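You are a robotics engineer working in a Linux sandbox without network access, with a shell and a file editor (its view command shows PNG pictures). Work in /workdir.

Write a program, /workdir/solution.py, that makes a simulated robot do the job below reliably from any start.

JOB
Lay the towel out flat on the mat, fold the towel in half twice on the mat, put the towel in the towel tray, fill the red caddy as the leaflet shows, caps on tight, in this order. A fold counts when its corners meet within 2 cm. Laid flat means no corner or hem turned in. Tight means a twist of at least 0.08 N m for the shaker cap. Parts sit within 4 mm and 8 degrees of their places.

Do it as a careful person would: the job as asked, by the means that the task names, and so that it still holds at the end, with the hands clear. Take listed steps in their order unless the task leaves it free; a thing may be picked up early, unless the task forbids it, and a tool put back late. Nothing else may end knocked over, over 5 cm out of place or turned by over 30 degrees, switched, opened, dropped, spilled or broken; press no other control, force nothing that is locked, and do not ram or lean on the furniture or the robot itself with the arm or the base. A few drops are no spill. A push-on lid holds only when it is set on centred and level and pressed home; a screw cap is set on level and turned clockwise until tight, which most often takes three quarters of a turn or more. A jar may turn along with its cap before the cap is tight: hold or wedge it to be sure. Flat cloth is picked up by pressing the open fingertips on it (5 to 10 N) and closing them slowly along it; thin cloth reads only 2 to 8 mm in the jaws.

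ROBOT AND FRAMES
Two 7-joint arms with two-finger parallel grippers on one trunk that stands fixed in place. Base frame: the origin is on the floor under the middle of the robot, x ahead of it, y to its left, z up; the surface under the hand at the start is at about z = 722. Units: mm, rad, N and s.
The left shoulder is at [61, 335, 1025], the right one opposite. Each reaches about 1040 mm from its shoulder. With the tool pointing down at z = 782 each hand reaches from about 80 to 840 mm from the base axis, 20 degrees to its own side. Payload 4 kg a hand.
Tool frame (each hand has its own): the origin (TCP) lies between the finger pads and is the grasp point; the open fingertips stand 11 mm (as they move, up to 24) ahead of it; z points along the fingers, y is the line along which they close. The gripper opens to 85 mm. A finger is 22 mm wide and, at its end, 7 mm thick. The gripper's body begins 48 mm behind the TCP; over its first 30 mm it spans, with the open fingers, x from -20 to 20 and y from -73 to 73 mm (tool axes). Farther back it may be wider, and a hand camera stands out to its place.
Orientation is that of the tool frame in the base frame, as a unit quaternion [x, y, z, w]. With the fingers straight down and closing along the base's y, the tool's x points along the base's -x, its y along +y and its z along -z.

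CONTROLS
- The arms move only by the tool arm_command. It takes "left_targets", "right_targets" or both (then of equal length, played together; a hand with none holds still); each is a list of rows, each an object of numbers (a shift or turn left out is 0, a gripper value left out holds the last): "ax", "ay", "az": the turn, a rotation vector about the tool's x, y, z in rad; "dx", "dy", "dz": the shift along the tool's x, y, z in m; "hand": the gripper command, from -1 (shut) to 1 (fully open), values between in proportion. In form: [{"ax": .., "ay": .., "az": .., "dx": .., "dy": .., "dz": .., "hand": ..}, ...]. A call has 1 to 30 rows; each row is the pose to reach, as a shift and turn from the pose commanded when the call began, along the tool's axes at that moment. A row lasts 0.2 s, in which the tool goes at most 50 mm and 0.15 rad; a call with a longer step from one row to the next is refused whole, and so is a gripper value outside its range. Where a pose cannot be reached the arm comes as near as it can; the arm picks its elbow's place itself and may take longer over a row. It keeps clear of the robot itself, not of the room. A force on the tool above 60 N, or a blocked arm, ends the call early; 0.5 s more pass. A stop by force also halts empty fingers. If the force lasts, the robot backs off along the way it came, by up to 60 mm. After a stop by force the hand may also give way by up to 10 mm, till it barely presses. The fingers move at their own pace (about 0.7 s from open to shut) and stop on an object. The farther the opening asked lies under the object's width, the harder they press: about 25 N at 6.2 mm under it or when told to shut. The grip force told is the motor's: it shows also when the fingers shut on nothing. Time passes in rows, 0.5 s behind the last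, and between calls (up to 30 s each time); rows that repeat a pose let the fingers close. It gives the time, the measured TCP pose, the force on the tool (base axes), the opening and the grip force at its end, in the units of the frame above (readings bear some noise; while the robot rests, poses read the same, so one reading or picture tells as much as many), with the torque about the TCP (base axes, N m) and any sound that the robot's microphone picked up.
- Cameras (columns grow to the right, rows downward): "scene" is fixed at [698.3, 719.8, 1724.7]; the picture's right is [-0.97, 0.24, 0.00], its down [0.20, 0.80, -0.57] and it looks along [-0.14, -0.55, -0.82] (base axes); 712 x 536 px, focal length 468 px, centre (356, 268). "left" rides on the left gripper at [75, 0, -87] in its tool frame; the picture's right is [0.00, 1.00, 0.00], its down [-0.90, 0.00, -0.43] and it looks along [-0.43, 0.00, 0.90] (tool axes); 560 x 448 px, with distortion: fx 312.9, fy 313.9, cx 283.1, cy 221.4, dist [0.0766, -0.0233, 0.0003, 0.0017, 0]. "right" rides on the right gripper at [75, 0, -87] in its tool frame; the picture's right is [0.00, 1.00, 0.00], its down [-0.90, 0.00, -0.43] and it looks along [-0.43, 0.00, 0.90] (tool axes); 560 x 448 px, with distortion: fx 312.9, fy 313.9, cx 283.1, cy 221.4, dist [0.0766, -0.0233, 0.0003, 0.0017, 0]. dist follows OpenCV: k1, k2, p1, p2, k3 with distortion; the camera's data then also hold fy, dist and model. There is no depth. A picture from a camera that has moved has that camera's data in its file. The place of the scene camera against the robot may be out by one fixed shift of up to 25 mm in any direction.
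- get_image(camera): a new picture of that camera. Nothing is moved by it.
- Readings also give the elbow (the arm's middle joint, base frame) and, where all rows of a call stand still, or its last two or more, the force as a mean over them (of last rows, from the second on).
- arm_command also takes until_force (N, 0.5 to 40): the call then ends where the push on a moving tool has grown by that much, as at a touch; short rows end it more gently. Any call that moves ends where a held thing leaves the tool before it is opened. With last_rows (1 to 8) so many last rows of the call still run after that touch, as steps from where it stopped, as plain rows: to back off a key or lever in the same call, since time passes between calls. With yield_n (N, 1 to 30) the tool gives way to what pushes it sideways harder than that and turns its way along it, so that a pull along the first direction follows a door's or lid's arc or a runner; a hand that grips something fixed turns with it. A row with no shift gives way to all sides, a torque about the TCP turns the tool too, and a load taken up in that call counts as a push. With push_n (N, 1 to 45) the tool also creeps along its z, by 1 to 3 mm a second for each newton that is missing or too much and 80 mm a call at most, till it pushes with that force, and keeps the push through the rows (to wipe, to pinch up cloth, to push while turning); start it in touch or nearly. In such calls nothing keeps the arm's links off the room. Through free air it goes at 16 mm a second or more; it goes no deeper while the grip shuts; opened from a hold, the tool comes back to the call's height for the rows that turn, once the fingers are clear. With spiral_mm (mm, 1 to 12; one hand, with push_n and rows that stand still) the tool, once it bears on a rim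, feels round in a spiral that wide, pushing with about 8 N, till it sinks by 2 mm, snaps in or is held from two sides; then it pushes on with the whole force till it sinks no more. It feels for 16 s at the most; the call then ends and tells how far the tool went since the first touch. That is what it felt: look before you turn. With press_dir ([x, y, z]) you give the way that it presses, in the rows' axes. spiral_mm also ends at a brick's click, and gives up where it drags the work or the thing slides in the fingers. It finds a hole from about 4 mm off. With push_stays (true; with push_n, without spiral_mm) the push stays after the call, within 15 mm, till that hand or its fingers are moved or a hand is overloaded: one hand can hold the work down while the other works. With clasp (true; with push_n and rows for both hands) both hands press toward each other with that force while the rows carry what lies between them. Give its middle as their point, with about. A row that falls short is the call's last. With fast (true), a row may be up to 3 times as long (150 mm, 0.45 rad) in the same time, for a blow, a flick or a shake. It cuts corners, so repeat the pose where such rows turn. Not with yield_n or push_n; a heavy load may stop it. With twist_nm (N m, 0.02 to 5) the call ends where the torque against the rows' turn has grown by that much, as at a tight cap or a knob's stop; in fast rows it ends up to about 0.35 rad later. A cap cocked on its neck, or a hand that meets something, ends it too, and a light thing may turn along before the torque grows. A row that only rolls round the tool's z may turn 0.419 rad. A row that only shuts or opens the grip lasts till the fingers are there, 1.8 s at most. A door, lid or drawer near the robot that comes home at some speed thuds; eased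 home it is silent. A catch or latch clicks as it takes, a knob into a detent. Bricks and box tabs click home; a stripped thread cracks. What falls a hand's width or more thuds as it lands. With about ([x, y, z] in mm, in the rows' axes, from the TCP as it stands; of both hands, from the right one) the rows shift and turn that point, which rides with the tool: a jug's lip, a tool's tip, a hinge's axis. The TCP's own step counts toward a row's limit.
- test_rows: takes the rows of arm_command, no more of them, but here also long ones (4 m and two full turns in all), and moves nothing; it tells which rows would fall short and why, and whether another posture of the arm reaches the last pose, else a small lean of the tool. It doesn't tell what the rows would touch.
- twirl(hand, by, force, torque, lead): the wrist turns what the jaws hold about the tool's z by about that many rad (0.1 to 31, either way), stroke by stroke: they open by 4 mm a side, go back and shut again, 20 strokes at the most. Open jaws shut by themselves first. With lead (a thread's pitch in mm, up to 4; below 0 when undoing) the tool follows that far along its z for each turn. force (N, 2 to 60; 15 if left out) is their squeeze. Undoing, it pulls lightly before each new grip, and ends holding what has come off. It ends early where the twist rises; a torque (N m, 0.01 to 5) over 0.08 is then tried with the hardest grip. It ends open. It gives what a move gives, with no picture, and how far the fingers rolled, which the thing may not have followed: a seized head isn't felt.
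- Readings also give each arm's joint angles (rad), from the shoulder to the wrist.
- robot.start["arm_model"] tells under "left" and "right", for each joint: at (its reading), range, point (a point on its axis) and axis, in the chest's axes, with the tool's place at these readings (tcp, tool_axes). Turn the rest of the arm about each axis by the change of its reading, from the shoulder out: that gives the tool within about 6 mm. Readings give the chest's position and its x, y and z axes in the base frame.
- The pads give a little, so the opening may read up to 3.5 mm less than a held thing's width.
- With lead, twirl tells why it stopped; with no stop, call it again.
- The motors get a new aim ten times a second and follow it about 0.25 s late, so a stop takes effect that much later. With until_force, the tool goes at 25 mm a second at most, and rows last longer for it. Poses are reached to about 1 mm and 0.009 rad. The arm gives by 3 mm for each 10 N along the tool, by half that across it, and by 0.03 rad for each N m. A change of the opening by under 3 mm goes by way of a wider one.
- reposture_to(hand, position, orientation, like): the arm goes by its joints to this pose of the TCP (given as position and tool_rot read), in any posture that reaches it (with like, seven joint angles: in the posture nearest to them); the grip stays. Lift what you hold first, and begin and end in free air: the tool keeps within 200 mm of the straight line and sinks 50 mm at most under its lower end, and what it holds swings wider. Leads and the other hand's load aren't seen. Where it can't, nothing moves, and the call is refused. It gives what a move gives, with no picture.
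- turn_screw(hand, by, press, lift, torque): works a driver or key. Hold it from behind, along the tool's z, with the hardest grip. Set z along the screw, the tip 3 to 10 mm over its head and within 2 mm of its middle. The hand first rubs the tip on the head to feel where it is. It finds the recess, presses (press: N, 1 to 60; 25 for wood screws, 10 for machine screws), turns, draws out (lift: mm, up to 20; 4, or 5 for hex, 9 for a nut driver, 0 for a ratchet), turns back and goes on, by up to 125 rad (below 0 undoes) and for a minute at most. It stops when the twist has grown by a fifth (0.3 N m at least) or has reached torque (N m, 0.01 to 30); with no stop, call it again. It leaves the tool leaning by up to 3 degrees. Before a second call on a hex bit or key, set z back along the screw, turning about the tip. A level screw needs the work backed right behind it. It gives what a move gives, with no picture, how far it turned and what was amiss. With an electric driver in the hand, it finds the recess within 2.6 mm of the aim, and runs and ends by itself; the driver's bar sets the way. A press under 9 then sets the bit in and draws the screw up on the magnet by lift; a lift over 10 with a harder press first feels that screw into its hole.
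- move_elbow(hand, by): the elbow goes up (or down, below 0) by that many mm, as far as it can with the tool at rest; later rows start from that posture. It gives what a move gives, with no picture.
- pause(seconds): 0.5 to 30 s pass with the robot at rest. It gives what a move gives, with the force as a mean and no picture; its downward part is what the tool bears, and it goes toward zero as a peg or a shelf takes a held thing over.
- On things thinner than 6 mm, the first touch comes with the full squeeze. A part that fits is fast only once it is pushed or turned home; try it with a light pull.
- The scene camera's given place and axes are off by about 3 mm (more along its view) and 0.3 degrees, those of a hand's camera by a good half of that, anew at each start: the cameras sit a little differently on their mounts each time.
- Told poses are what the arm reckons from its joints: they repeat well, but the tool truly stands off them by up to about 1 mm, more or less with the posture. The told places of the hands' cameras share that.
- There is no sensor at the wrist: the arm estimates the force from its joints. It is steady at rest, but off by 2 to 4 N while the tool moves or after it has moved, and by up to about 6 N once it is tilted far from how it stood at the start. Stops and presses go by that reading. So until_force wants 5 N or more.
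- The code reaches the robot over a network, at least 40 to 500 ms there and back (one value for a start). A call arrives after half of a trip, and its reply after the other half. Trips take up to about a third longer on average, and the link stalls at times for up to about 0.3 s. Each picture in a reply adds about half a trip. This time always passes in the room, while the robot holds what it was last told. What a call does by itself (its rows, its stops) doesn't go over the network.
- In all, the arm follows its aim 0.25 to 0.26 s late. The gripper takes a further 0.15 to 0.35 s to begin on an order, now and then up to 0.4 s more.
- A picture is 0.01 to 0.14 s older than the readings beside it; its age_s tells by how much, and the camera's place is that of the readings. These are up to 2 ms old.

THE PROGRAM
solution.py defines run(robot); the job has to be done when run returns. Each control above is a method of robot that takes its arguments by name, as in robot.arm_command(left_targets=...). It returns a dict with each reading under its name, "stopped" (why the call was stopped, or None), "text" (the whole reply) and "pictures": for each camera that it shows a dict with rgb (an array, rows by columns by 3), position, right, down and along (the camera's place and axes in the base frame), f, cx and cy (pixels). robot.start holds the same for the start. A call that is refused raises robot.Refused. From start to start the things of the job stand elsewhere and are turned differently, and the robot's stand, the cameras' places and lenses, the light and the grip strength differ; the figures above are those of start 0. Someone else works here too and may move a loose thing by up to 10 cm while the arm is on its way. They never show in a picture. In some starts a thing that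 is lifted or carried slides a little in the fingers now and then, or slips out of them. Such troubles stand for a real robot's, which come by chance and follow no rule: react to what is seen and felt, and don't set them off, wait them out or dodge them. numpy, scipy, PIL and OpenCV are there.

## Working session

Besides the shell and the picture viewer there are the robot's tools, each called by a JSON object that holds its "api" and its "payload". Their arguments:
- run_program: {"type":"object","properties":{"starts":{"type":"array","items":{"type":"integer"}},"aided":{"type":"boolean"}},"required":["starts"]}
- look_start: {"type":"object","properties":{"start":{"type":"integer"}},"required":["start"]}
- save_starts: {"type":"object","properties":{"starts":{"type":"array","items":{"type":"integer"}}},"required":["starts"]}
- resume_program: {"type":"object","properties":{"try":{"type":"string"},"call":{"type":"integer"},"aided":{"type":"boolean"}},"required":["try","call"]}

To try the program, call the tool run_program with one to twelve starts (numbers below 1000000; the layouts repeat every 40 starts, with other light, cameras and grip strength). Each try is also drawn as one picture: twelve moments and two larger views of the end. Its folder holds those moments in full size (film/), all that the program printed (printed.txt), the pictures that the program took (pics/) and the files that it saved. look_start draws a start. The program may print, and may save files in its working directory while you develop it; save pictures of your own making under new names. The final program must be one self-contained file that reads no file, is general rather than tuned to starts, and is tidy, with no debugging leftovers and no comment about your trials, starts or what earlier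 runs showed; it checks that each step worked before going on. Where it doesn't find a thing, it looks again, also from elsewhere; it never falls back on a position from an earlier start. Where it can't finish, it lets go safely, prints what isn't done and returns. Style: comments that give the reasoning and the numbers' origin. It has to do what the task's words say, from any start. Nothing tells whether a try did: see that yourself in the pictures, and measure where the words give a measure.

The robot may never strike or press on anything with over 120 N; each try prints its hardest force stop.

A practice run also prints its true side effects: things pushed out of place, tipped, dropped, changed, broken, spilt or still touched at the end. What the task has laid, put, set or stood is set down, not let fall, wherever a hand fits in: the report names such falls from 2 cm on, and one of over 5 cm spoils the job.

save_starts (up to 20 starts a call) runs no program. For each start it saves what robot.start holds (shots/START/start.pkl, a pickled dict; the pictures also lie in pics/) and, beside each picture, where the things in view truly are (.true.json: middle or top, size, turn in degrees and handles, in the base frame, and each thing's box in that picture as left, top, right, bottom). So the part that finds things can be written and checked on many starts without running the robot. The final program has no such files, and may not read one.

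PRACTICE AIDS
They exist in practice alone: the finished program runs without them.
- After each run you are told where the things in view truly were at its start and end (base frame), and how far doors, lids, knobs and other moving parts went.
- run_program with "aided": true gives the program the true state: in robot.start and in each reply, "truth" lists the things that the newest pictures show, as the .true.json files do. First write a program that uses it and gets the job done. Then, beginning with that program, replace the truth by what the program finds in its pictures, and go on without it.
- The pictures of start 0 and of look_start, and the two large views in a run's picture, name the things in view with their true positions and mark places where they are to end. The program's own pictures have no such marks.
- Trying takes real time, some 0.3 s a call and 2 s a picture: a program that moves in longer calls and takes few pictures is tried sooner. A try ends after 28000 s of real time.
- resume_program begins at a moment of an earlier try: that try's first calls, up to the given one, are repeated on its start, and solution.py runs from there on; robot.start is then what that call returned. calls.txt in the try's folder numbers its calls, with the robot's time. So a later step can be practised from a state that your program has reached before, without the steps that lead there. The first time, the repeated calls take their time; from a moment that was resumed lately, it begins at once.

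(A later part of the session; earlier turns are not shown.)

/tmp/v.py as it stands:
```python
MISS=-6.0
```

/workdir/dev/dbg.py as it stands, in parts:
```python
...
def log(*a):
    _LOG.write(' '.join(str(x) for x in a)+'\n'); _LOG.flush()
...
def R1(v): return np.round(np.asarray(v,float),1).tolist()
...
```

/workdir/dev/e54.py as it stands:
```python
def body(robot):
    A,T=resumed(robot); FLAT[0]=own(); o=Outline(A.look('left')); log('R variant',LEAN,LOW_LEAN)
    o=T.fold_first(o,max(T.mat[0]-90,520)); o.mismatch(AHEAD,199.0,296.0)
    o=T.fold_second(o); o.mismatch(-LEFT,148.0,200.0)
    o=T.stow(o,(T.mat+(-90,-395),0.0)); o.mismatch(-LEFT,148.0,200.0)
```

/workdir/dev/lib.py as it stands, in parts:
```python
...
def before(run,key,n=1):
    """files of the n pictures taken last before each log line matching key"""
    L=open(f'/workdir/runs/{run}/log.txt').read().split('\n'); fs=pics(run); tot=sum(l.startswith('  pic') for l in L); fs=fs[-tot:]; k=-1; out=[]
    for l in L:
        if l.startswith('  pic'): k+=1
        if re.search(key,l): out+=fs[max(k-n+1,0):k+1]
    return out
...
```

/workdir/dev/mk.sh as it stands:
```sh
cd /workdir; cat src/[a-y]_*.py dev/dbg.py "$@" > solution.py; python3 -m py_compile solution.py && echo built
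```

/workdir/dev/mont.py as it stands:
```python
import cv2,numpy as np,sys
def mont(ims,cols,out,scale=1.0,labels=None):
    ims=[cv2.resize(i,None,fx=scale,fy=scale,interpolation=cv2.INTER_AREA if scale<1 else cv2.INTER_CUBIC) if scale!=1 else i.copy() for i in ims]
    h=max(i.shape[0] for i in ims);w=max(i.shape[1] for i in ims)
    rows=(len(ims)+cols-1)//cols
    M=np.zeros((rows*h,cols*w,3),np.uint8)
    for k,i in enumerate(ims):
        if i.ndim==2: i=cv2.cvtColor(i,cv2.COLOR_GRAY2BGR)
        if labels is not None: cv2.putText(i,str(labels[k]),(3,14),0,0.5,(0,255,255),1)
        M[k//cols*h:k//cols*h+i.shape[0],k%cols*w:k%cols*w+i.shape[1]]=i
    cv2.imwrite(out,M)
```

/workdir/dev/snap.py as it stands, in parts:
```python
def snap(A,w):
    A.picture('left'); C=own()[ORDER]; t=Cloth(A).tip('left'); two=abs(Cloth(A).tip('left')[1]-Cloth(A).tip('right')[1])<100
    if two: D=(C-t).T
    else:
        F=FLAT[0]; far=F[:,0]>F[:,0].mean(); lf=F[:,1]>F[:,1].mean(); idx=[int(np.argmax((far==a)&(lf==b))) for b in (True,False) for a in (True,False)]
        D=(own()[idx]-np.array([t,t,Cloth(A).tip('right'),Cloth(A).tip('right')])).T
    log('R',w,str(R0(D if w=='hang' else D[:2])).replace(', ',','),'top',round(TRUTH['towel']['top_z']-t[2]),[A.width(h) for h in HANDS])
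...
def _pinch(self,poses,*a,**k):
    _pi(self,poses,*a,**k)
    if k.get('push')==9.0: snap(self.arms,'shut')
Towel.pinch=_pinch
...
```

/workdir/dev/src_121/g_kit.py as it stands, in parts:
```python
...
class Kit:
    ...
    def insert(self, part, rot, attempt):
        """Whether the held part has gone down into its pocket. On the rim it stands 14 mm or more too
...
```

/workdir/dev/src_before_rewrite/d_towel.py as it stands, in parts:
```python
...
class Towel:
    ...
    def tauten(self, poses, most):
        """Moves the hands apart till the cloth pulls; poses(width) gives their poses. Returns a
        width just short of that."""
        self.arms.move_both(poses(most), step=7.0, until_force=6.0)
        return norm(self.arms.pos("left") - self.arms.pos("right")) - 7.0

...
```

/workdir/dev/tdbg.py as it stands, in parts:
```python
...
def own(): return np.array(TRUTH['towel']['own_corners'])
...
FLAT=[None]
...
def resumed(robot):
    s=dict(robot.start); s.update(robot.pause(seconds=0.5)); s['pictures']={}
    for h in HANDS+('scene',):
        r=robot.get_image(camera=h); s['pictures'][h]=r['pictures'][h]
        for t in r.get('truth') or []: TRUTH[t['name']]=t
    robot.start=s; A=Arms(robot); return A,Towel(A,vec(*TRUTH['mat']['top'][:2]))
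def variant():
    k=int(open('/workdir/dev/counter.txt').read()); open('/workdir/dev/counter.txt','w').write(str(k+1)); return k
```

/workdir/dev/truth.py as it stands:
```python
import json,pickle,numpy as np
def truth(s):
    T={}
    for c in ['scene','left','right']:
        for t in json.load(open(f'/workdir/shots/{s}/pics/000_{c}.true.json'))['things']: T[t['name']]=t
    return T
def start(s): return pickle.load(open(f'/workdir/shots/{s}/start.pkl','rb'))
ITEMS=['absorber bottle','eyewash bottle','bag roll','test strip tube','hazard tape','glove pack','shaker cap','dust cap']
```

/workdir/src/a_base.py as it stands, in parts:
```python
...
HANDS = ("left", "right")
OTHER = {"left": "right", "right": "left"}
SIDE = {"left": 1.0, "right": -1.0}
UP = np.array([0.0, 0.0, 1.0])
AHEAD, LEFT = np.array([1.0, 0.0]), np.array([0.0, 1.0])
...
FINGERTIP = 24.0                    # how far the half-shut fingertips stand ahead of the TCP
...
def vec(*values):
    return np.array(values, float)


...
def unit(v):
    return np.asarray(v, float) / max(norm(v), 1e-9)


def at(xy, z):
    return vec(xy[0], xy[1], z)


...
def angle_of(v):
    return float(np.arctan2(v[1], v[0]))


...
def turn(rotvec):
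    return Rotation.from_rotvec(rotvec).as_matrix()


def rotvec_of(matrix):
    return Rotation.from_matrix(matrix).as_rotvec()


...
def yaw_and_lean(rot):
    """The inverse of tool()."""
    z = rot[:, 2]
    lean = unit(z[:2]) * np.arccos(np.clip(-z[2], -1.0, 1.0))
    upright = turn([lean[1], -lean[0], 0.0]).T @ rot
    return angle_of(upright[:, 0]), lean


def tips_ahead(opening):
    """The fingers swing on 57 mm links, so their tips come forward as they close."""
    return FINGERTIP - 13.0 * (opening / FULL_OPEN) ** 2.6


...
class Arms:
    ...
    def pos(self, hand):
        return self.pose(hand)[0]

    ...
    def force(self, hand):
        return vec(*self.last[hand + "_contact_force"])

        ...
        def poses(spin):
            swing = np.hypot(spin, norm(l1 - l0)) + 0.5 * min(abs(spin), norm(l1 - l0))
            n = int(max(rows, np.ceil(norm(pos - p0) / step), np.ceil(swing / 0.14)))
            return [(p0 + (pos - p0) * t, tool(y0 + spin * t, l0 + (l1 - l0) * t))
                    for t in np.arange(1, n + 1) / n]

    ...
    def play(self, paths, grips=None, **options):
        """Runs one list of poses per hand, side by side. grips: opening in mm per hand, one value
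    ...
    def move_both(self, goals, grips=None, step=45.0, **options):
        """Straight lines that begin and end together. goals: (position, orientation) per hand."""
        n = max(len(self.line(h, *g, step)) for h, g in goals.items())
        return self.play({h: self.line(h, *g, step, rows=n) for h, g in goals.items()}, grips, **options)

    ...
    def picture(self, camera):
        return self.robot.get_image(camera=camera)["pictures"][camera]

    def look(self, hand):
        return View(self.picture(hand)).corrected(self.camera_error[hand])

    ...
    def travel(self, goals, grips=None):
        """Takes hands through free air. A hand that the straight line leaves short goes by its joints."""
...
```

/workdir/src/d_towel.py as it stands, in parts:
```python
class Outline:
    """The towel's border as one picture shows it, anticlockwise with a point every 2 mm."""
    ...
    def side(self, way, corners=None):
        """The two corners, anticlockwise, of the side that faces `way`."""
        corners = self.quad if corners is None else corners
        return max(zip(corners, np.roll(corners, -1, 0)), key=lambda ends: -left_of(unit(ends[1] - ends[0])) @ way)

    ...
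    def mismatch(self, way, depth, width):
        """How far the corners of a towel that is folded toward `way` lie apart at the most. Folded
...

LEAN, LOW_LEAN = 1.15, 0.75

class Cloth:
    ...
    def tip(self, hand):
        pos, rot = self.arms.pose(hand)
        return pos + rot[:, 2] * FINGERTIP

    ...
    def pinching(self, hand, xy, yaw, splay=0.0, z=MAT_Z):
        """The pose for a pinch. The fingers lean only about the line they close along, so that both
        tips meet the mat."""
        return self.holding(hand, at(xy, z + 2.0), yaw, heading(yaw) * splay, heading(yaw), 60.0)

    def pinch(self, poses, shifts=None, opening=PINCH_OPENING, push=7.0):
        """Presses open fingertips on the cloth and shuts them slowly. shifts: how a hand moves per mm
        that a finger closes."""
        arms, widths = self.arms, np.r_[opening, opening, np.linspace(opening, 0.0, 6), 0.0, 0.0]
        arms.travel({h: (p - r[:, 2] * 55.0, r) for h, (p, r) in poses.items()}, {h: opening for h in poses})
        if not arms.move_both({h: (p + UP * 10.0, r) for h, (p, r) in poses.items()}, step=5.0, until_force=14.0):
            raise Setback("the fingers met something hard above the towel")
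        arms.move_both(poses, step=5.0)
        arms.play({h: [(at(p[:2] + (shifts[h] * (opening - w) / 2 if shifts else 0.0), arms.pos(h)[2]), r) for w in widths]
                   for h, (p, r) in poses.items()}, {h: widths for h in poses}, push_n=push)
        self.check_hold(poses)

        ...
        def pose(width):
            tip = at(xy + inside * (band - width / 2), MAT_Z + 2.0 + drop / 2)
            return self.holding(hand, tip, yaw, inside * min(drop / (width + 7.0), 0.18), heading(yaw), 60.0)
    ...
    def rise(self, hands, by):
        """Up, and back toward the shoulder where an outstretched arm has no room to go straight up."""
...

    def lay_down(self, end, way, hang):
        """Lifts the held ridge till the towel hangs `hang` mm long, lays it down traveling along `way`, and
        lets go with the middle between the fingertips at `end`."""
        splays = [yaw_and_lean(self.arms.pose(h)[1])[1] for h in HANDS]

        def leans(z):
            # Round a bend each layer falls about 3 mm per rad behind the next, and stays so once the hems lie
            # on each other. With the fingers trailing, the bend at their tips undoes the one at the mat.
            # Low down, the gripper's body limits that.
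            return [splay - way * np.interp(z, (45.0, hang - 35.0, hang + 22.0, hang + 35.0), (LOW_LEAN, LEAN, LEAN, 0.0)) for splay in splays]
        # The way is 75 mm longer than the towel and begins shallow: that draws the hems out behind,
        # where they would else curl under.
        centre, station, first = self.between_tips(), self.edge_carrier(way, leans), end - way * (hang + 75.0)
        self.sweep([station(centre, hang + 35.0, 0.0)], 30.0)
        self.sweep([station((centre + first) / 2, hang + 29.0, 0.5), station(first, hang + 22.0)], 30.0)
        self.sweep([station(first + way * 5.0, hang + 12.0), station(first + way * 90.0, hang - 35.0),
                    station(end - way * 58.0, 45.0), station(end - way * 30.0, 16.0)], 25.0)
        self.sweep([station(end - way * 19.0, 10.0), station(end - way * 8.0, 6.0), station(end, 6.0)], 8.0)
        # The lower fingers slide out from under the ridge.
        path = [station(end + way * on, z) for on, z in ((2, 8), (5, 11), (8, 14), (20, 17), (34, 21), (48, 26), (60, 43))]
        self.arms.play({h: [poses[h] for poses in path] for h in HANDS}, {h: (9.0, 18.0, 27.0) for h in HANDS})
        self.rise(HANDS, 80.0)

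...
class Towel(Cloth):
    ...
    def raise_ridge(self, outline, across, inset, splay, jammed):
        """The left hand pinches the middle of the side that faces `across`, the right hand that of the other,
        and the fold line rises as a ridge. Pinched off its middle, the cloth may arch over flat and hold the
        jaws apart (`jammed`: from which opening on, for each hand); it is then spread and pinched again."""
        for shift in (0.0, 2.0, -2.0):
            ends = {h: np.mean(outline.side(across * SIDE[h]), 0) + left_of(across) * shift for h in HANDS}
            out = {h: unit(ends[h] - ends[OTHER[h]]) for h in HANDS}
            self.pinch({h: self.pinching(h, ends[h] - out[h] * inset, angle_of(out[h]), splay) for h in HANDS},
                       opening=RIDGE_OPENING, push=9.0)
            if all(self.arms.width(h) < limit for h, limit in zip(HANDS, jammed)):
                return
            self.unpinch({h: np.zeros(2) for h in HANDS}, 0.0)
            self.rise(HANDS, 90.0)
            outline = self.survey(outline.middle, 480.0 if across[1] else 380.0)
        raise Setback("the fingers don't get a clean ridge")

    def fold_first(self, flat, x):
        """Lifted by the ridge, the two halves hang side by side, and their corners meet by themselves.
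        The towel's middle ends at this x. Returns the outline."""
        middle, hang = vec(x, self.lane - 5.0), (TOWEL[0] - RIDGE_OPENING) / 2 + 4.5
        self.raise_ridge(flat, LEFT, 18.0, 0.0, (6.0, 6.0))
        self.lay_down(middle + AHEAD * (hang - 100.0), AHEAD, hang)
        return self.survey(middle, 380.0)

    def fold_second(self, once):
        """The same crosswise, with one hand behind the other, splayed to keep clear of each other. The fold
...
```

View /workdir/dev/a.png

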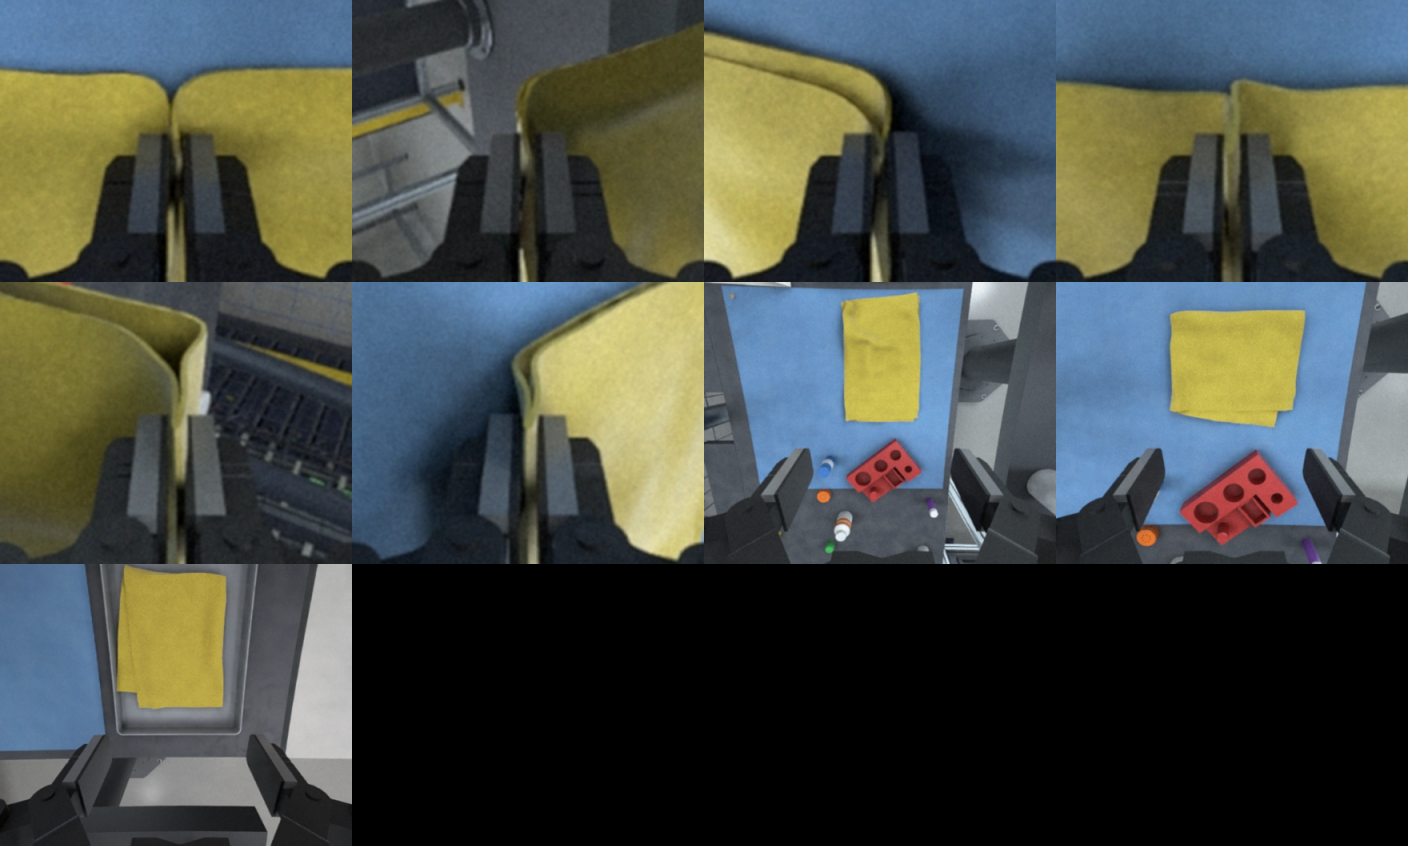

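```bash
cd /workdir; grep -v "  pic" runs/122_start14/log.txt | cut -c1-200 | sed -n 1,42p; python3 - <<'P'
import sys;sys.path.insert(0,'dev')
from lib import *
fs=before('122_start14','^R (seen 380)',1)
im=cv2.imread(fs[0]); cv2.imwrite('dev/a.png',cv2.resize(im[:260,230:430],None,fx=4,fy=4,interpolation=cv2.INTER_CUBIC))
P
```

```text
R variant 1.15 0.75
> raise_ridge Outline [0.0, 1.0] 18.0 0.0 [6.0, 6.0]
  [280|500] n24 l [544,124,803]>[544,125,803] w62.4 F[1,0,1] r [546,-132,803]>[546,-131,804] w62.0 F[1,-1,-1]  
  [283|501] n10 l [544,124,758]>[544,124,758] w62.4 F[0,0,1] r [546,-132,758]>[546,-132,757] w62.0 F[3,0,0] {'until_force': 14.0} 
  [284|503] n3 l [544,124,748]>[544,123,748] w62.4 F[0,-1,1] r [546,-132,748]>[546,-132,749] w62.0 F[2,-2,1]  
  [294|525] n10 l [544,124,748]>[545,122,748] w3.6 F[0,0,9] r [546,-132,749]>[548,-130,748] w3.6 F[2,-1,9] {'push_n': 9.0} 
R shut [[166,-170,167,-169],[26,21,-17,-21]] top 18 [3.6, 3.6]
< raise_ridge None
> lay_down [591.0, 7.5] [1.0, 0.0] 171.0
  [296|534] n7 l [545,122,952]>[545,123,946] w3.2 F[0,-1,1] r [548,-130,952]>[548,-130,946] w3.6 F[2,0,-1]  
  [300|544] n8 l [365,135,928]>[365,136,929] w3.2 F[0,-2,1] r [365,-120,928]>[366,-121,928] w3.6 F[2,-1,-1]  
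R hang [[3,2,6,-4],[21,8,-18,-22],[-168,-172,-168,-155]] top 10 [3.2, 3.6]
  [303|555] n13 l [575,135,758]>[574,135,757] w3.2 F[-1,0,0] r [575,-120,758]>[574,-119,758] w3.6 F[0,0,-2]  
  [305|561] n5 l [603,136,750]>[603,136,750] w3.2 F[0,-1,2] r [603,-121,750]>[603,-121,751] w3.6 F[0,0,-1]  
R down [[-165,-177,-164,-158],[22,11,-23,-28]] top 25 [3.2, 3.6]
  [307|567] n7 l [658,137,789]>[658,137,789] w27.2 F[0,-1,1] r [659,-122,789]>[659,-122,789] w27.2 F[1,-1,0]  
  [308|568] n2 l [658,137,869]>[658,136,869] w27.2 F[1,-1,2] r [659,-122,869]>[659,-122,869] w27.2 F[3,0,-1]  
< lay_down None
  [314|571] n24 l [521,67,1005]>[522,67,1006] w85.2 F[-1,0,1] r [430,-368,1080]>[429,-367,1079] w85.2 F[3,0,-1]  
  [315|573] n2 l [516,74,1075]>[516,74,1075] w85.2 F[0,0,0] r [430,-368,1080]>[431,-368,1080] w85.2 F[3,-1,0]  
  [316|574] n2 l [516,67,1145]>[516,66,1145] w85.2 F[0,0,1] r [430,-368,1080]>[430,-368,1080] w85.2 F[3,-1,-1]  
R seen 380 [202, 176, 286, 301] pairs [11, 10] [-7, 6]
R mis 33 [199, 296]
> raise_ridge Outline [-1.0, -0.0] 22.0 -0.18 [8.5, 25.0]
  [320|577] n13 l [428,0,804]>[427,-1,805] w62.4 F[1,0,1] r [601,7,804]>[602,8,804] w62.4 F[2,-1,-1]  
  [322|579] n10 l [438,1,760]>[439,1,759] w62.4 F[0,0,0] r [591,7,760]>[591,7,760] w62.4 F[0,1,-2] {'until_force': 14.0} 
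  [324|581] n3 l [438,1,750]>[438,0,750] w62.4 F[0,0,2] r [591,7,750]>[591,6,750] w62.4 F[1,1,-2]  
  [333|612] n10 l [438,1,750]>[440,0,749] w3.6 F[0,-1,9] r [591,7,750]>[592,8,749] w3.6 F[2,-1,9] {'push_n': 9.0} 
R shut [[-17,-23,-18,-29],[-119,-113,126,114]] top 28 [3.6, 3.6]
< raise_ridge None
> lay_down [514.4, 12.5] [-0.0, -1.0] 121.0
  [335|620] n6 l [439,0,904]>[439,1,898] w3.6 F[0,0,0] r [592,8,904]>[591,7,896] w3.6 F[2,-3,-3]  
  [337|629] n9 l [439,187,876]>[438,187,875] w3.6 F[-1,2,0] r [590,187,876]>[589,187,875] w3.6 F[-1,2,-2]  
R hang [[-23,-25,3,-24],[-2,4,4,8],[-117,-115,-140,-103]] top 14 [3.6, 3.6]
  [340|640] n10 l [438,26,757]>[437,25,756] w3.6 F[-1,-1,1] r [590,26,757]>[592,27,757] w3.6 F[0,1,-1]  
  [342|645] n6 l [438,-4,747]>[438,-3,748] w3.6 F[0,1,5] r [590,-4,747]>[589,-4,747] w4.0 F[0,3,0]  
R down [[-24,-26,3,-25],[116,114,152,120]] top 22 [3.6, 4.0]
  [344|651] n7 l [438,-64,784]>[438,-64,783] w26.8 F[-1,0,0] r [590,-64,784]>[591,-64,784] w26.8 F[0,1,0]  
  [345|651] n2 l [438,-64,863]>[438,-64,863] w26.8 F[-1,-1,0] r [591,-64,864]>[590,-63,864] w26.8 F[0,1,-1]  
< lay_down None
  [349|654] n17 l [515,117,955]>[515,118,955] w85.2 F[0,0,1] r [430,-368,1080]>[430,-368,1079] w85.2 F[3,-2,0]  
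R seen 330 [203, 200, 155, 183] 48 [[-6,-10],[-8,-11],[22,26],[-8,-6]] dz 2 top 19
```

View /workdir/dev/a.png

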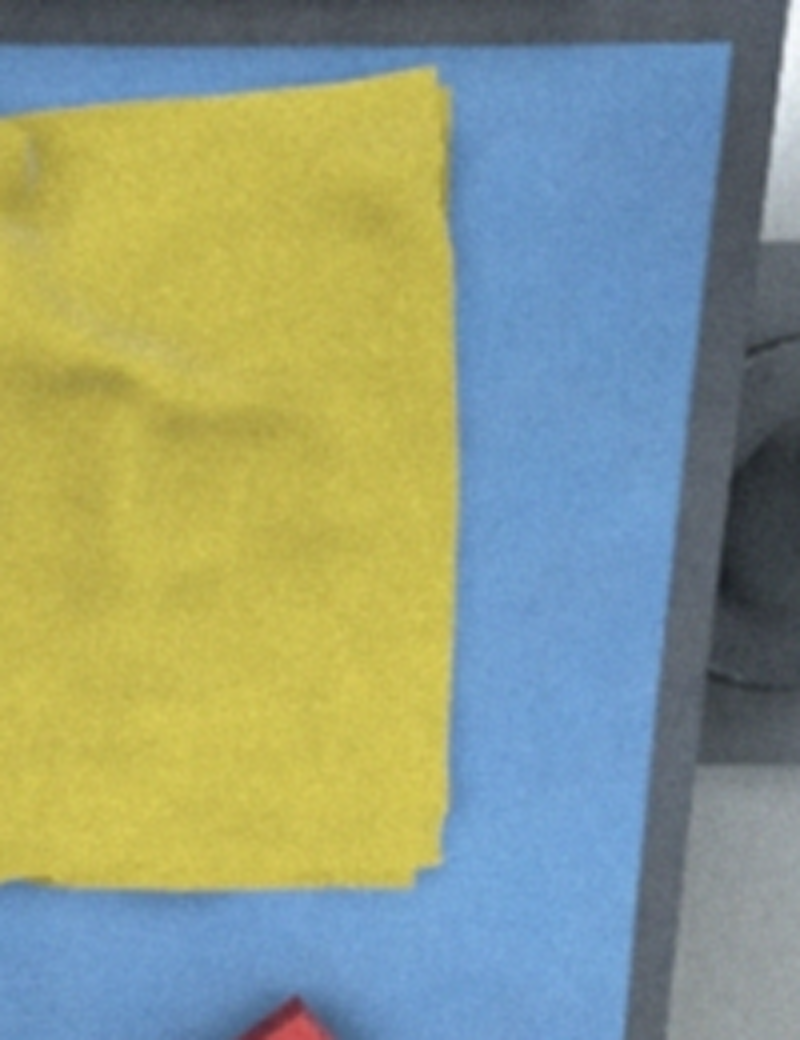

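```bash
cd /workdir; python3 - <<'P'
s=open('src/d_towel.py').read()
def rep(a,b):
    global s
    assert s.count(a)==1,(s.count(a),a); s=s.replace(a,b)
rep('''        splays = [yaw_and_lean(self.arms.pose(h)[1])[1] for h in HANDS]
''','''        splays = [yaw_and_lean(self.arms.pose(h)[1])[1] for h in HANDS]
        self.rise(HANDS, 35.0)
        self.tauten()
''')
rep('''    def lay_down(''','''    def tauten(self):
        """A slack ridge sags, and the towel then hangs in pleats."""
        arms, out = self.arms, at(unit((self.tip("left") - self.tip("right"))[:2]), 0.0)
        arms.move_both({h: (arms.pos(h) + out * SIDE[h] * 10.0, None) for h in HANDS}, step=1.0, until_force=5.0)

    def lay_down(''')
open('src/d_towel.py','w').write(s)
s=open('dev/snap.py').read()
rep("A.picture('left'); C","A.picture('right'); A.picture('left'); C")
open('dev/snap.py','w').write(s)
P
cat > dev/lz.sh <<'S'
cd /workdir; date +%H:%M; d=$(ls runs | tail -1); echo $d; grep -E '^R|until_force.: 5' runs/$d/log.txt | sed 's/^R //' | cut -c1-200
python3 - "$d" <<'P'
import sys;sys.path.insert(0,'dev')
from lib import *
ims=[cv2.resize(cv2.imread(f)[120:360,133:433],(330,264),interpolation=cv2.INTER_CUBIC) for f in before(sys.argv[1],'^R (shut|hang|down)',2)]
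ims+=[cv2.resize(cv2.imread(f)[0:300,90:465],(330,264)) for f in before(sys.argv[1],'^R (seen)',1)]
mont(ims,6,'dev/a.png',0.8)
P
S
bash dev/mk.sh dev/tdbg.py dev/snap.py dev/e54.py
```

```text
built
```

{"api": "resume_program", "payload": {"try": "121_start14", "call": 153, "aided": true}}

```text
start 14: the program ran to its end; ended at 443 s after 92 calls; force stops 0; side effects: none; picture: runs/123_start14/film.png
truly, at the start (base frame, mm): towel middle [747.0, 207.0, 740.0], its own corners [[707.0, 252.0, 723.0], [811.0, 253.0, 731.0], [778.0, 194.0, 752.0], [642.0, 101.0, 723.0]], 27% lying open; mat top [600.0, 105.0, 722.0], turned -90.0 degrees; tray top [510.0, -290.0, 724.0], turned -90.0 degrees; spill kit caddy middle [508.0, 307.0, 738.0], turned -141.0 degrees; absorber bottle middle [627.0, 465.0, 757.0], turned 61.0 degrees; eyewash bottle middle [379.0, 590.0, 757.0], turned -78.0 degrees; bag roll middle [663.0, 271.0, 757.0], turned 88.0 degrees; test strip tube middle [369.0, 405.0, 750.0], turned 119.0 degrees; hazard tape middle [855.0, 511.0, 729.0], turned 47.0 degrees; glove pack middle [807.0, 383.0, 751.0], turned 74.0 degrees; shaker cap middle [686.0, 383.0, 727.0], turned -13.0 degrees; dust cap middle [678.0, 568.0, 730.0], turned 23.0 degrees
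truly, at the end (base frame, mm): towel middle [510.0, -286.0, 729.0], its own corners [[398.0, -246.0, 725.0], [435.0, -200.0, 725.0], [406.0, -231.0, 725.0], [428.0, -197.0, 725.0]], 27% lying open; mat top [600.0, 105.0, 722.0], turned -90.0 degrees; tray top [510.0, -290.0, 724.0], turned -90.0 degrees; spill kit caddy middle [508.0, 307.0, 738.0], turned -141.0 degrees; absorber bottle middle [627.0, 465.0, 757.0], turned 61.0 degrees; eyewash bottle middle [379.0, 590.0, 757.0], turned -78.0 degrees; bag roll middle [663.0, 271.0, 757.0], turned 88.0 degrees; test strip tube middle [369.0, 405.0, 750.0], turned 119.0 degrees; hazard tape middle [855.0, 511.0, 729.0], turned 47.0 degrees; glove pack middle [807.0, 383.0, 751.0], turned 74.0 degrees; shaker cap middle [686.0, 383.0, 727.0], turned -13.0 degrees; dust cap middle [678.0, 568.0, 730.0], turned 23.0 degrees; towel tray middle [510.0, -290.0, 735.0], turned -90.0 degrees; leaflet middle [816.0, -318.0, 804.0], turned -91.0 degrees; lockout padlock middle [440.0, -643.0, 755.0], turned -8.0 degrees; pocket lamp middle [523.0, -658.0, 753.0], turned -90.0 degrees
```

```bash
cd /workdir; bash dev/lz.sh
```

```text
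10:13
123_start14
variant 1.15 0.75
shut [[164,-170,170,-165],[29,18,-12,-21]] top 20 [3.6, 2.8]
  [298|47] n11 l [543,133,778]>[543,131,778] w3.2 F[0,-4,1] r [547,-142,776]>[546,-140,776] w2.8 F[2,2,-2] {'until_force': 5.0} 
hang [[20,5,0,-8],[29,-6,14,-21],[-162,-173,-193,-156]] top 14 [3.2, 2.8]
down [[-160,-182,-192,-164],[37,-5,14,-20]] top 15 [3.2, 2.8]
seen 380 [187, 203, 300, 329] pairs [23, 42] [-30, 35]
mis 31 [199, 296]
shut [[-1,-34,-5,-28],[-134,-95,145,102]] top 27 [10.4, 3.2]
seen 380 [189, 201, 287, 319] pairs [24, 41] [-30, 37]
shut [[-6,-37,-9,-33],[-127,-87,141,95]] top 26 [10.4, 3.2]
seen 380 [189, 199, 286, 313] pairs [27, 48] [-30, 40]
shut [[-10,-40,-8,-32],[-127,-88,132,82]] top 31 [6.4, 9.2]
  [389|226] n10 l [423,18,781]>[431,18,781] w5.2 F[2,-1,-1] r [601,12,776]>[594,14,776] w3.6 F[0,0,-2] {'until_force': 5.0} ["stopped in row 8 (left hand): the force on the tool changed by as much as 
hang [[3,-29,-5,-32],[-14,-3,-2,10],[-134,-98,-128,-75]] top 15 [5.6, 3.6]
down [[4,-27,-3,-32],[133,103,137,88]] top 23 [6.0, 3.6]
seen 330 [207, 201, 152, 170] 58 [[18,17],[-12,-12],[12,22],[-18,-28]] dz 0 top 26
mis 40 [148, 200]
w left 4.4
w right 8.0
seen 330 [205, 200, 151, 171] 59 [[18,18],[-11,-12],[11,22],[-19,-28]] dz 0 top 27
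mis 36 [148, 200]
```

View /workdir/dev/a.png

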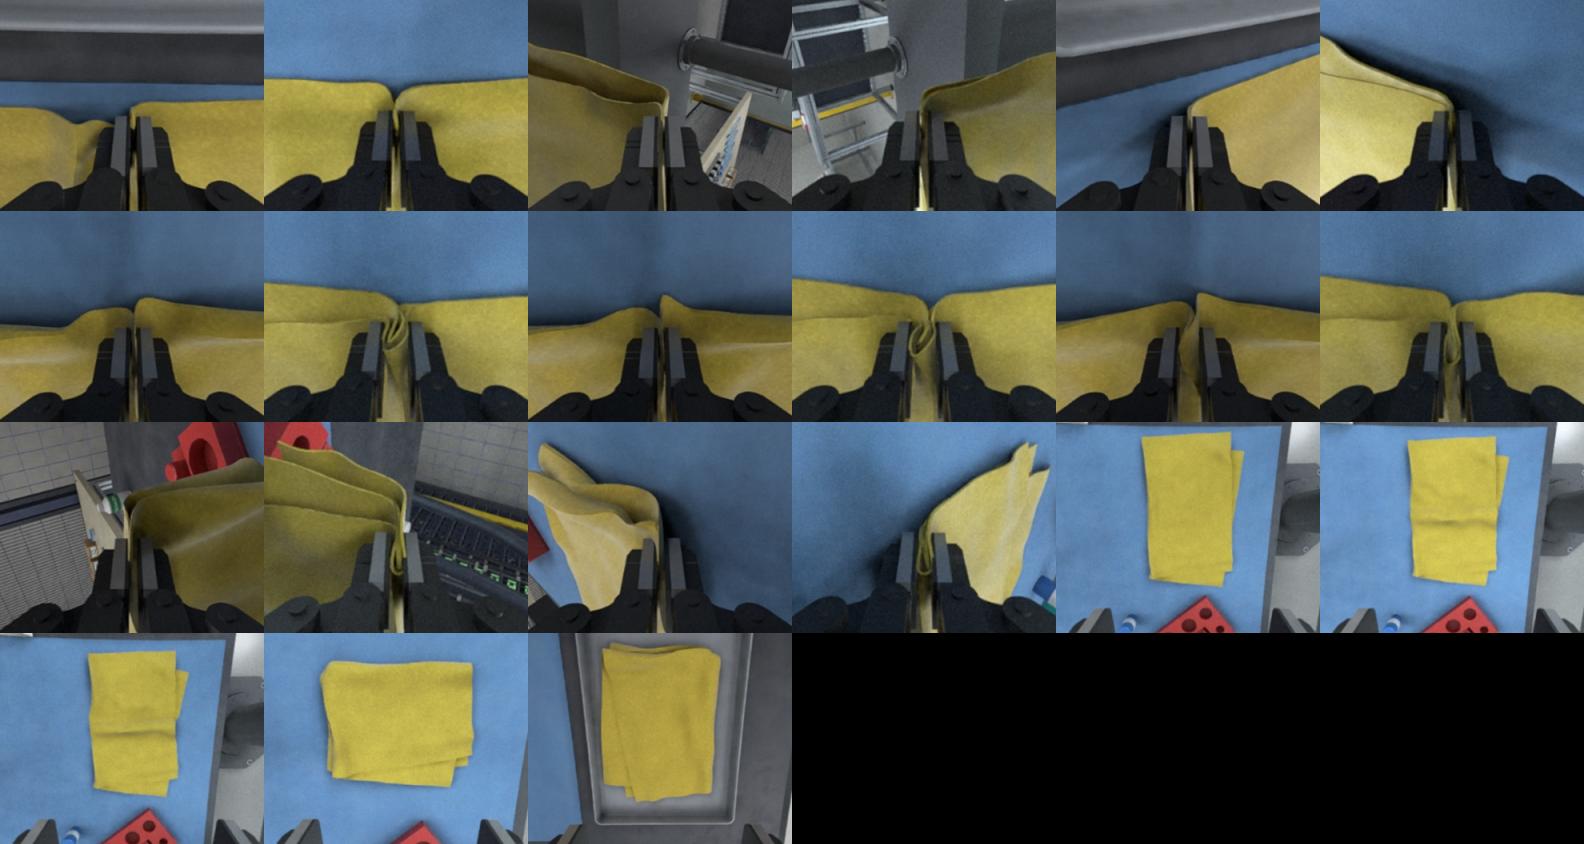

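```bash
cd /workdir; cat > dev/e55.py <<'P'
def body(robot):
    A,T=resumed(robot); o=Outline(A.look('left'))
    ends={h:np.mean(o.side(LEFT*SIDE[h]),0) for h in HANDS}; out={h:unit(ends[h]-ends[OTHER[h]]) for h in HANDS}
    P={h:T.pinching(h,ends[h]-out[h]*18,angle_of(out[h])) for h in HANDS}
    def rep(w):
        log('R',w,*['%s tilt %s z%.1f F%s T%s'%(h[0],R1(1000*rotvec_of(P[h][1].T@A.pose(h)[1])),A.pos(h)[2],R1(A.force(h)),np.round(vec(*A.last[h+'_torque'])@P[h][1],2).tolist()) for h in HANDS])
    A.travel({h:(p-r[:,2]*55,r) for h,(p,r) in P.items()},{h:62.0 for h in HANDS}); rep('high')
    A.move_both({h:(p+UP*10,r) for h,(p,r) in P.items()},step=5.0,until_force=14.0); rep('10')
    for tilt in (0.0,0.01,-0.01,0.02,-0.02,0.0):
        Q={h:(p,r@turn([tilt,0,0])) for h,(p,r) in P.items()}
        A.move_both(Q,step=5.0); rep('  free %g'%tilt)
        A.play({h:[Q[h]]*3 for h in HANDS},push_n=9.0); rep('press')
P
bash dev/mk.sh dev/tdbg.py dev/e55.py
```

```text
built
```

{"api": "resume_program", "payload": {"try": "121_start14", "call": 153, "aided": true}}

```text
start 14: the program ran to its end; ended at 297 s after 19 calls; force stops 0; side effects: sk cloth is still touched; picture: runs/124_start14/film.png
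truly, at the start (base frame, mm): towel middle [747.0, 207.0, 740.0], its own corners [[707.0, 252.0, 723.0], [811.0, 253.0, 731.0], [778.0, 194.0, 752.0], [642.0, 101.0, 723.0]], 27% lying open; mat top [600.0, 105.0, 722.0], turned -90.0 degrees; tray top [510.0, -290.0, 724.0], turned -90.0 degrees; spill kit caddy middle [508.0, 307.0, 738.0], turned -141.0 degrees; absorber bottle middle [627.0, 465.0, 757.0], turned 61.0 degrees; eyewash bottle middle [379.0, 590.0, 757.0], turned -78.0 degrees; bag roll middle [663.0, 271.0, 757.0], turned 88.0 degrees; test strip tube middle [369.0, 405.0, 750.0], turned 119.0 degrees; hazard tape middle [855.0, 511.0, 729.0], turned 47.0 degrees; glove pack middle [807.0, 383.0, 751.0], turned 74.0 degrees; shaker cap middle [686.0, 383.0, 727.0], turned -13.0 degrees; dust cap middle [678.0, 568.0, 730.0], turned 23.0 degrees
truly, at the end (base frame, mm): towel middle [544.0, 1.0, 723.0], its own corners [[344.0, 140.0, 723.0], [349.0, -150.0, 723.0], [742.0, -145.0, 723.0], [738.0, 148.0, 724.0]], 100% lying open; mat top [600.0, 105.0, 722.0], turned -90.0 degrees; spill kit caddy middle [508.0, 307.0, 738.0], turned -141.0 degrees; absorber bottle middle [627.0, 465.0, 757.0], turned 61.0 degrees; eyewash bottle middle [379.0, 590.0, 757.0], turned -78.0 degrees; bag roll middle [663.0, 271.0, 757.0], turned 88.0 degrees; test strip tube middle [369.0, 405.0, 750.0], turned 119.0 degrees; hazard tape middle [855.0, 511.0, 729.0], turned 47.0 degrees; glove pack middle [807.0, 383.0, 751.0], turned 74.0 degrees; shaker cap middle [686.0, 383.0, 727.0], turned -13.0 degrees; dust cap middle [678.0, 568.0, 730.0], turned 23.0 degrees; towel tray middle [510.0, -290.0, 735.0], turned -90.0 degrees; leaflet middle [816.0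, -318.0, 804.0], turned -91.0 degrees
```

```bash
cd /workdir; grep '^R' runs/$(ls runs | tail -1)/log.txt | sed 's/, /,/g'
```

```text
R high l tilt [-0.0,2.8,2.0] z802.8 F[0.2,-0.8,1.0] T[0.02,0.09,-0.08] r tilt [-1.4,4.2,2.0] z803.5 F[1.3,-1.3,-0.8] T[-0.33,0.03,-0.25]
R 10 l tilt [1.4,4.2,3.4] z757.6 F[-0.1,-0.3,1.5] T[0.08,-0.06,-0.07] r tilt [0.0,-2.8,-0.9] z758.0 F[3.2,-0.5,-0.5] T[-0.4,0.04,-0.05]
R   free 0 l tilt [-0.0,2.8,3.4] z748.1 F[0.6,-1.4,0.5] T[0.13,0.09,-0.1] r tilt [1.4,-4.2,-0.9] z748.4 F[2.6,-1.2,1.0] T[-0.35,0.04,-0.09]
R press l tilt [2.9,-5.6,-5.1] z742.0 F[0.6,-0.6,3.0] T[0.21,0.02,0.03] r tilt [-0.0,2.8,-0.9] z741.7 F[1.6,-2.3,5.8] T[-0.4,-0.17,-0.2]
R   free 0.01 l tilt [4.3,-4.2,3.4] z746.2 F[-0.1,-1.1,0.0] T[0.02,-0.01,0.16] r tilt [9.9,-1.4,-0.9] z744.3 F[3.3,-1.3,-1.7] T[-0.52,-0.03,-0.11]
R press l tilt [7.1,1.5,-6.5] z741.4 F[0.2,0.4,7.3] T[0.02,-0.02,0.01] r tilt [7.1,-4.2,-0.9] z741.7 F[1.8,-1.4,9.1] T[-0.75,0.08,-0.09]
R   free -0.01 l tilt [-5.7,-0.0,-0.9] z743.6 F[0.5,-0.3,1.0] T[0.09,0.1,0.11] r tilt [-8.5,5.6,-0.9] z742.3 F[2.8,-0.4,-0.6] T[-0.28,-0.05,-0.02]
R press l tilt [-2.8,-0.0,2.0] z741.8 F[-0.3,-0.2,7.1] T[0.19,0.03,-0.09] r tilt [-2.8,-5.7,-0.9] z741.8 F[1.1,-1.4,8.4] T[-0.4,0.29,-0.03]
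R   free 0.02 l tilt [12.7,7.1,-0.9] z744.3 F[-1.8,-1.2,0.1] T[-0.25,0.07,-0.09] r tilt [8.5,-2.8,-0.9] z742.3 F[2.6,0.7,0.1] T[-0.44,0.25,-0.07]
R press l tilt [11.4,-8.4,2.0] z741.3 F[1.3,0.8,7.2] T[0.13,-0.2,-0.01] r tilt [19.8,2.9,-0.9] z742.1 F[0.0,-1.0,10.1] T[-0.7,0.09,-0.1]
R   free -0.02 l tilt [-7.1,1.4,2.0] z743.8 F[-0.5,-1.2,0.4] T[0.05,-0.04,0.02] r tilt [-14.2,5.6,4.8] z742.5 F[2.2,0.7,-0.4] T[-0.2,0.22,-0.11]
R press l tilt [-22.7,5.5,2.0] z742.1 F[-0.7,0.8,7.6] T[0.35,-0.1,-0.12] r tilt [-9.9,-4.3,-0.9] z741.5 F[2.5,-0.5,8.2] T[-0.09,0.23,0.01]
R   free 0 l tilt [-4.2,-4.3,3.4] z743.5 F[-0.1,-0.8,0.9] T[0.02,-0.01,0.0] r tilt [-7.1,4.2,2.0] z742.4 F[2.4,-0.2,-1.2] T[-0.26,0.02,0.02]
R press l tilt [2.8,0.0,-5.1] z741.8 F[-2.4,0.0,8.1] T[-0.13,0.05,-0.13] r tilt [-4.3,1.4,2.0] z741.6 F[0.3,-1.4,10.7] T[-0.46,0.18,-0.04]
```

```bash
cd /workdir; python3 - <<'P'
s=open('src/d_towel.py').read()
def rep(a,b):
    global s
    assert s.count(a)==1,(s.count(a),a); s=s.replace(a,b)
rep('''        arms.move_both(poses, step=5.0)
''','''        arms.move_both({h: (p + r[:, 2] * (FINGERTIP - tips_ahead(opening) - 1.0), r) for h, (p, r) in poses.items()}, step=5.0)
''')
rep("np.r_[opening, opening, np.linspace(opening, 0.0, 6), 0.0, 0.0]","np.r_[[opening] * 4, np.linspace(opening, 0.0, 6), 0.0, 0.0]")
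rep("opening=RIDGE_OPENING, push=9.0","opening=RIDGE_OPENING, push=RIDGE_PUSH")
rep("LEAN, LOW_LEAN = 1.15, 0.75","LEAN, LOW_LEAN, RIDGE_PUSH = 1.15, 0.75, 15.0")
open('src/d_towel.py','w').write(s)
s=open('dev/snap.py').read()
rep("k.get('push')==9.0","k.get('push')")
open('dev/snap.py','w').write(s)
P
cat > dev/e56.py <<'P'
def body(robot):
    global RIDGE_OPENING,RIDGE_PUSH
    RIDGE_OPENING,RIDGE_PUSH=V[variant()]
    A,T=resumed(robot); FLAT[0]=own(); o=Outline(A.look('left')); log('R variant',RIDGE_OPENING,RIDGE_PUSH)
    o=T.fold_first(o,max(T.mat[0]-90,520))
    if o.mismatch(AHEAD,199.0,296.0)>12: return
    o=T.fold_second(o); o.mismatch(-LEFT,148.0,200.0)
P
echo 0 > dev/counter.txt; echo "V=[(62.0,15.0),(50.0,15.0)]" > /tmp/v.py; bash dev/mk.sh dev/tdbg.py dev/snap.py dev/e56.py /tmp/v.py
```

```text
built
```

{"api": "resume_program", "payload": {"try": "121_start14", "call": 153, "aided": true}}

```text
start 14: the program ran to its end; ended at 418 s after 73 calls; force stops 0; side effects: none; picture: runs/125_start14/film.png
truly, at the start (base frame, mm): towel middle [747.0, 207.0, 740.0], its own corners [[707.0, 252.0, 723.0], [811.0, 253.0, 731.0], [778.0, 194.0, 752.0], [642.0, 101.0, 723.0]], 27% lying open; mat top [600.0, 105.0, 722.0], turned -90.0 degrees; tray top [510.0, -290.0, 724.0], turned -90.0 degrees; spill kit caddy middle [508.0, 307.0, 738.0], turned -141.0 degrees; absorber bottle middle [627.0, 465.0, 757.0], turned 61.0 degrees; eyewash bottle middle [379.0, 590.0, 757.0], turned -78.0 degrees; bag roll middle [663.0, 271.0, 757.0], turned 88.0 degrees; test strip tube middle [369.0, 405.0, 750.0], turned 119.0 degrees; hazard tape middle [855.0, 511.0, 729.0], turned 47.0 degrees; glove pack middle [807.0,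 383.0, 751.0], turned 74.0 degrees; shaker cap middle [686.0, 383.0, 727.0], turned -13.0 degrees; dust cap middle [678.0, 568.0, 730.0], turned 23.0 degrees
truly, at the end (base frame, mm): towel middle [513.0, 62.0, 726.0], its own corners [[418.0, 127.0, 726.0], [419.0, 127.0, 723.0], [417.0, 131.0, 725.0], [436.0, 153.0, 723.0]], 28% lying open; mat top [600.0, 105.0, 722.0], turned -90.0 degrees; tray top [510.0, -290.0, 724.0], turned -90.0 degrees; spill kit caddy middle [508.0, 307.0, 738.0], turned -141.0 degrees; absorber bottle middle [627.0, 465.0, 757.0], turned 61.0 degrees; eyewash bottle middle [379.0, 590.0, 757.0], turned -78.0 degrees; bag roll middle [663.0, 271.0, 757.0], turned 88.0 degrees; test strip tube middle [369.0, 405.0, 750.0], turned 119.0 degrees; hazard tape middle [855.0, 511.0, 729.0], turned 47.0 degrees; glove pack middle [807.0, 383.0, 751.0], turned 74.0 degrees; shaker cap middle [686.0, 383.0, 727.0], turned -13.0 degrees; dust cap middle [678.0, 568.0, 730.0], turned 23.0 degrees; towel tray middle [510.0, -290.0, 735.0], turned -90.0 degrees; lockout padlock middle [440.0, -643.0, 755.0], turned -8.0 degrees; pocket lamp middle [523.0, -658.0, 753.0], turned -90.0 degrees
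```

```bash
cd /workdir; bash dev/lz.sh
```

```text
10:22
125_start14
variant 62.0 15.0
shut [[165,-171,167,-170],[29,22,-16,-21]] top 19 [3.2, 3.6]
  [299|63] n10 l [544,134,774]>[544,132,774] w3.2 F[0,-4,0] r [546,-141,772]>[547,-141,772] w3.2 F[1,1,-2] {'until_force': 5.0} 
hang [[5,5,15,8],[0,-5,-18,-17],[-171,-173,-165,-150]] top 13 [3.2, 3.2]
down [[-171,-177,-166,-164],[7,4,-19,-19]] top 15 [3.2, 3.2]
seen 380 [195, 193, 289, 294] pairs [6, 2] [-1, -1]
mis 11 [199, 296]
shut [[-14,-14,-21,-25],[-118,-120,128,125]] top 25 [11.2, 3.6]
seen 380 [194, 196, 284, 290] pairs [4, 4] [0, -2]
shut [[-14,-14,-20,-25],[-114,-116,128,122]] top 26 [10.4, 5.2]
seen 380 [195, 196, 271, 288] pairs [5, 5] [0, -2]
shut [[-9,-9,-19,-24],[-117,-119,121,115]] top 30 [4.4, 3.6]
  [400|307] n11 l [431,-6,775]>[436,-5,775] w4.4 F[2,-1,0] r [608,-2,770]>[604,-1,770] w3.6 F[-2,-2,1] {'until_force': 5.0} ["stopped in row 11 (left hand): the force on the tool changed by as much as
hang [[-20,-21,-2,-21],[0,3,1,22],[-119,-119,-137,-103]] top 12 [4.4, 3.6]
down [[-18,-20,-1,-19],[116,120,142,117]] top 22 [4.4, 3.6]
seen 330 [200, 202, 152, 172] 32 [[-4,-8],[-6,-4],[14,18],[-4,-8]] dz 3 top 20
mis 42 [148, 200]
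```

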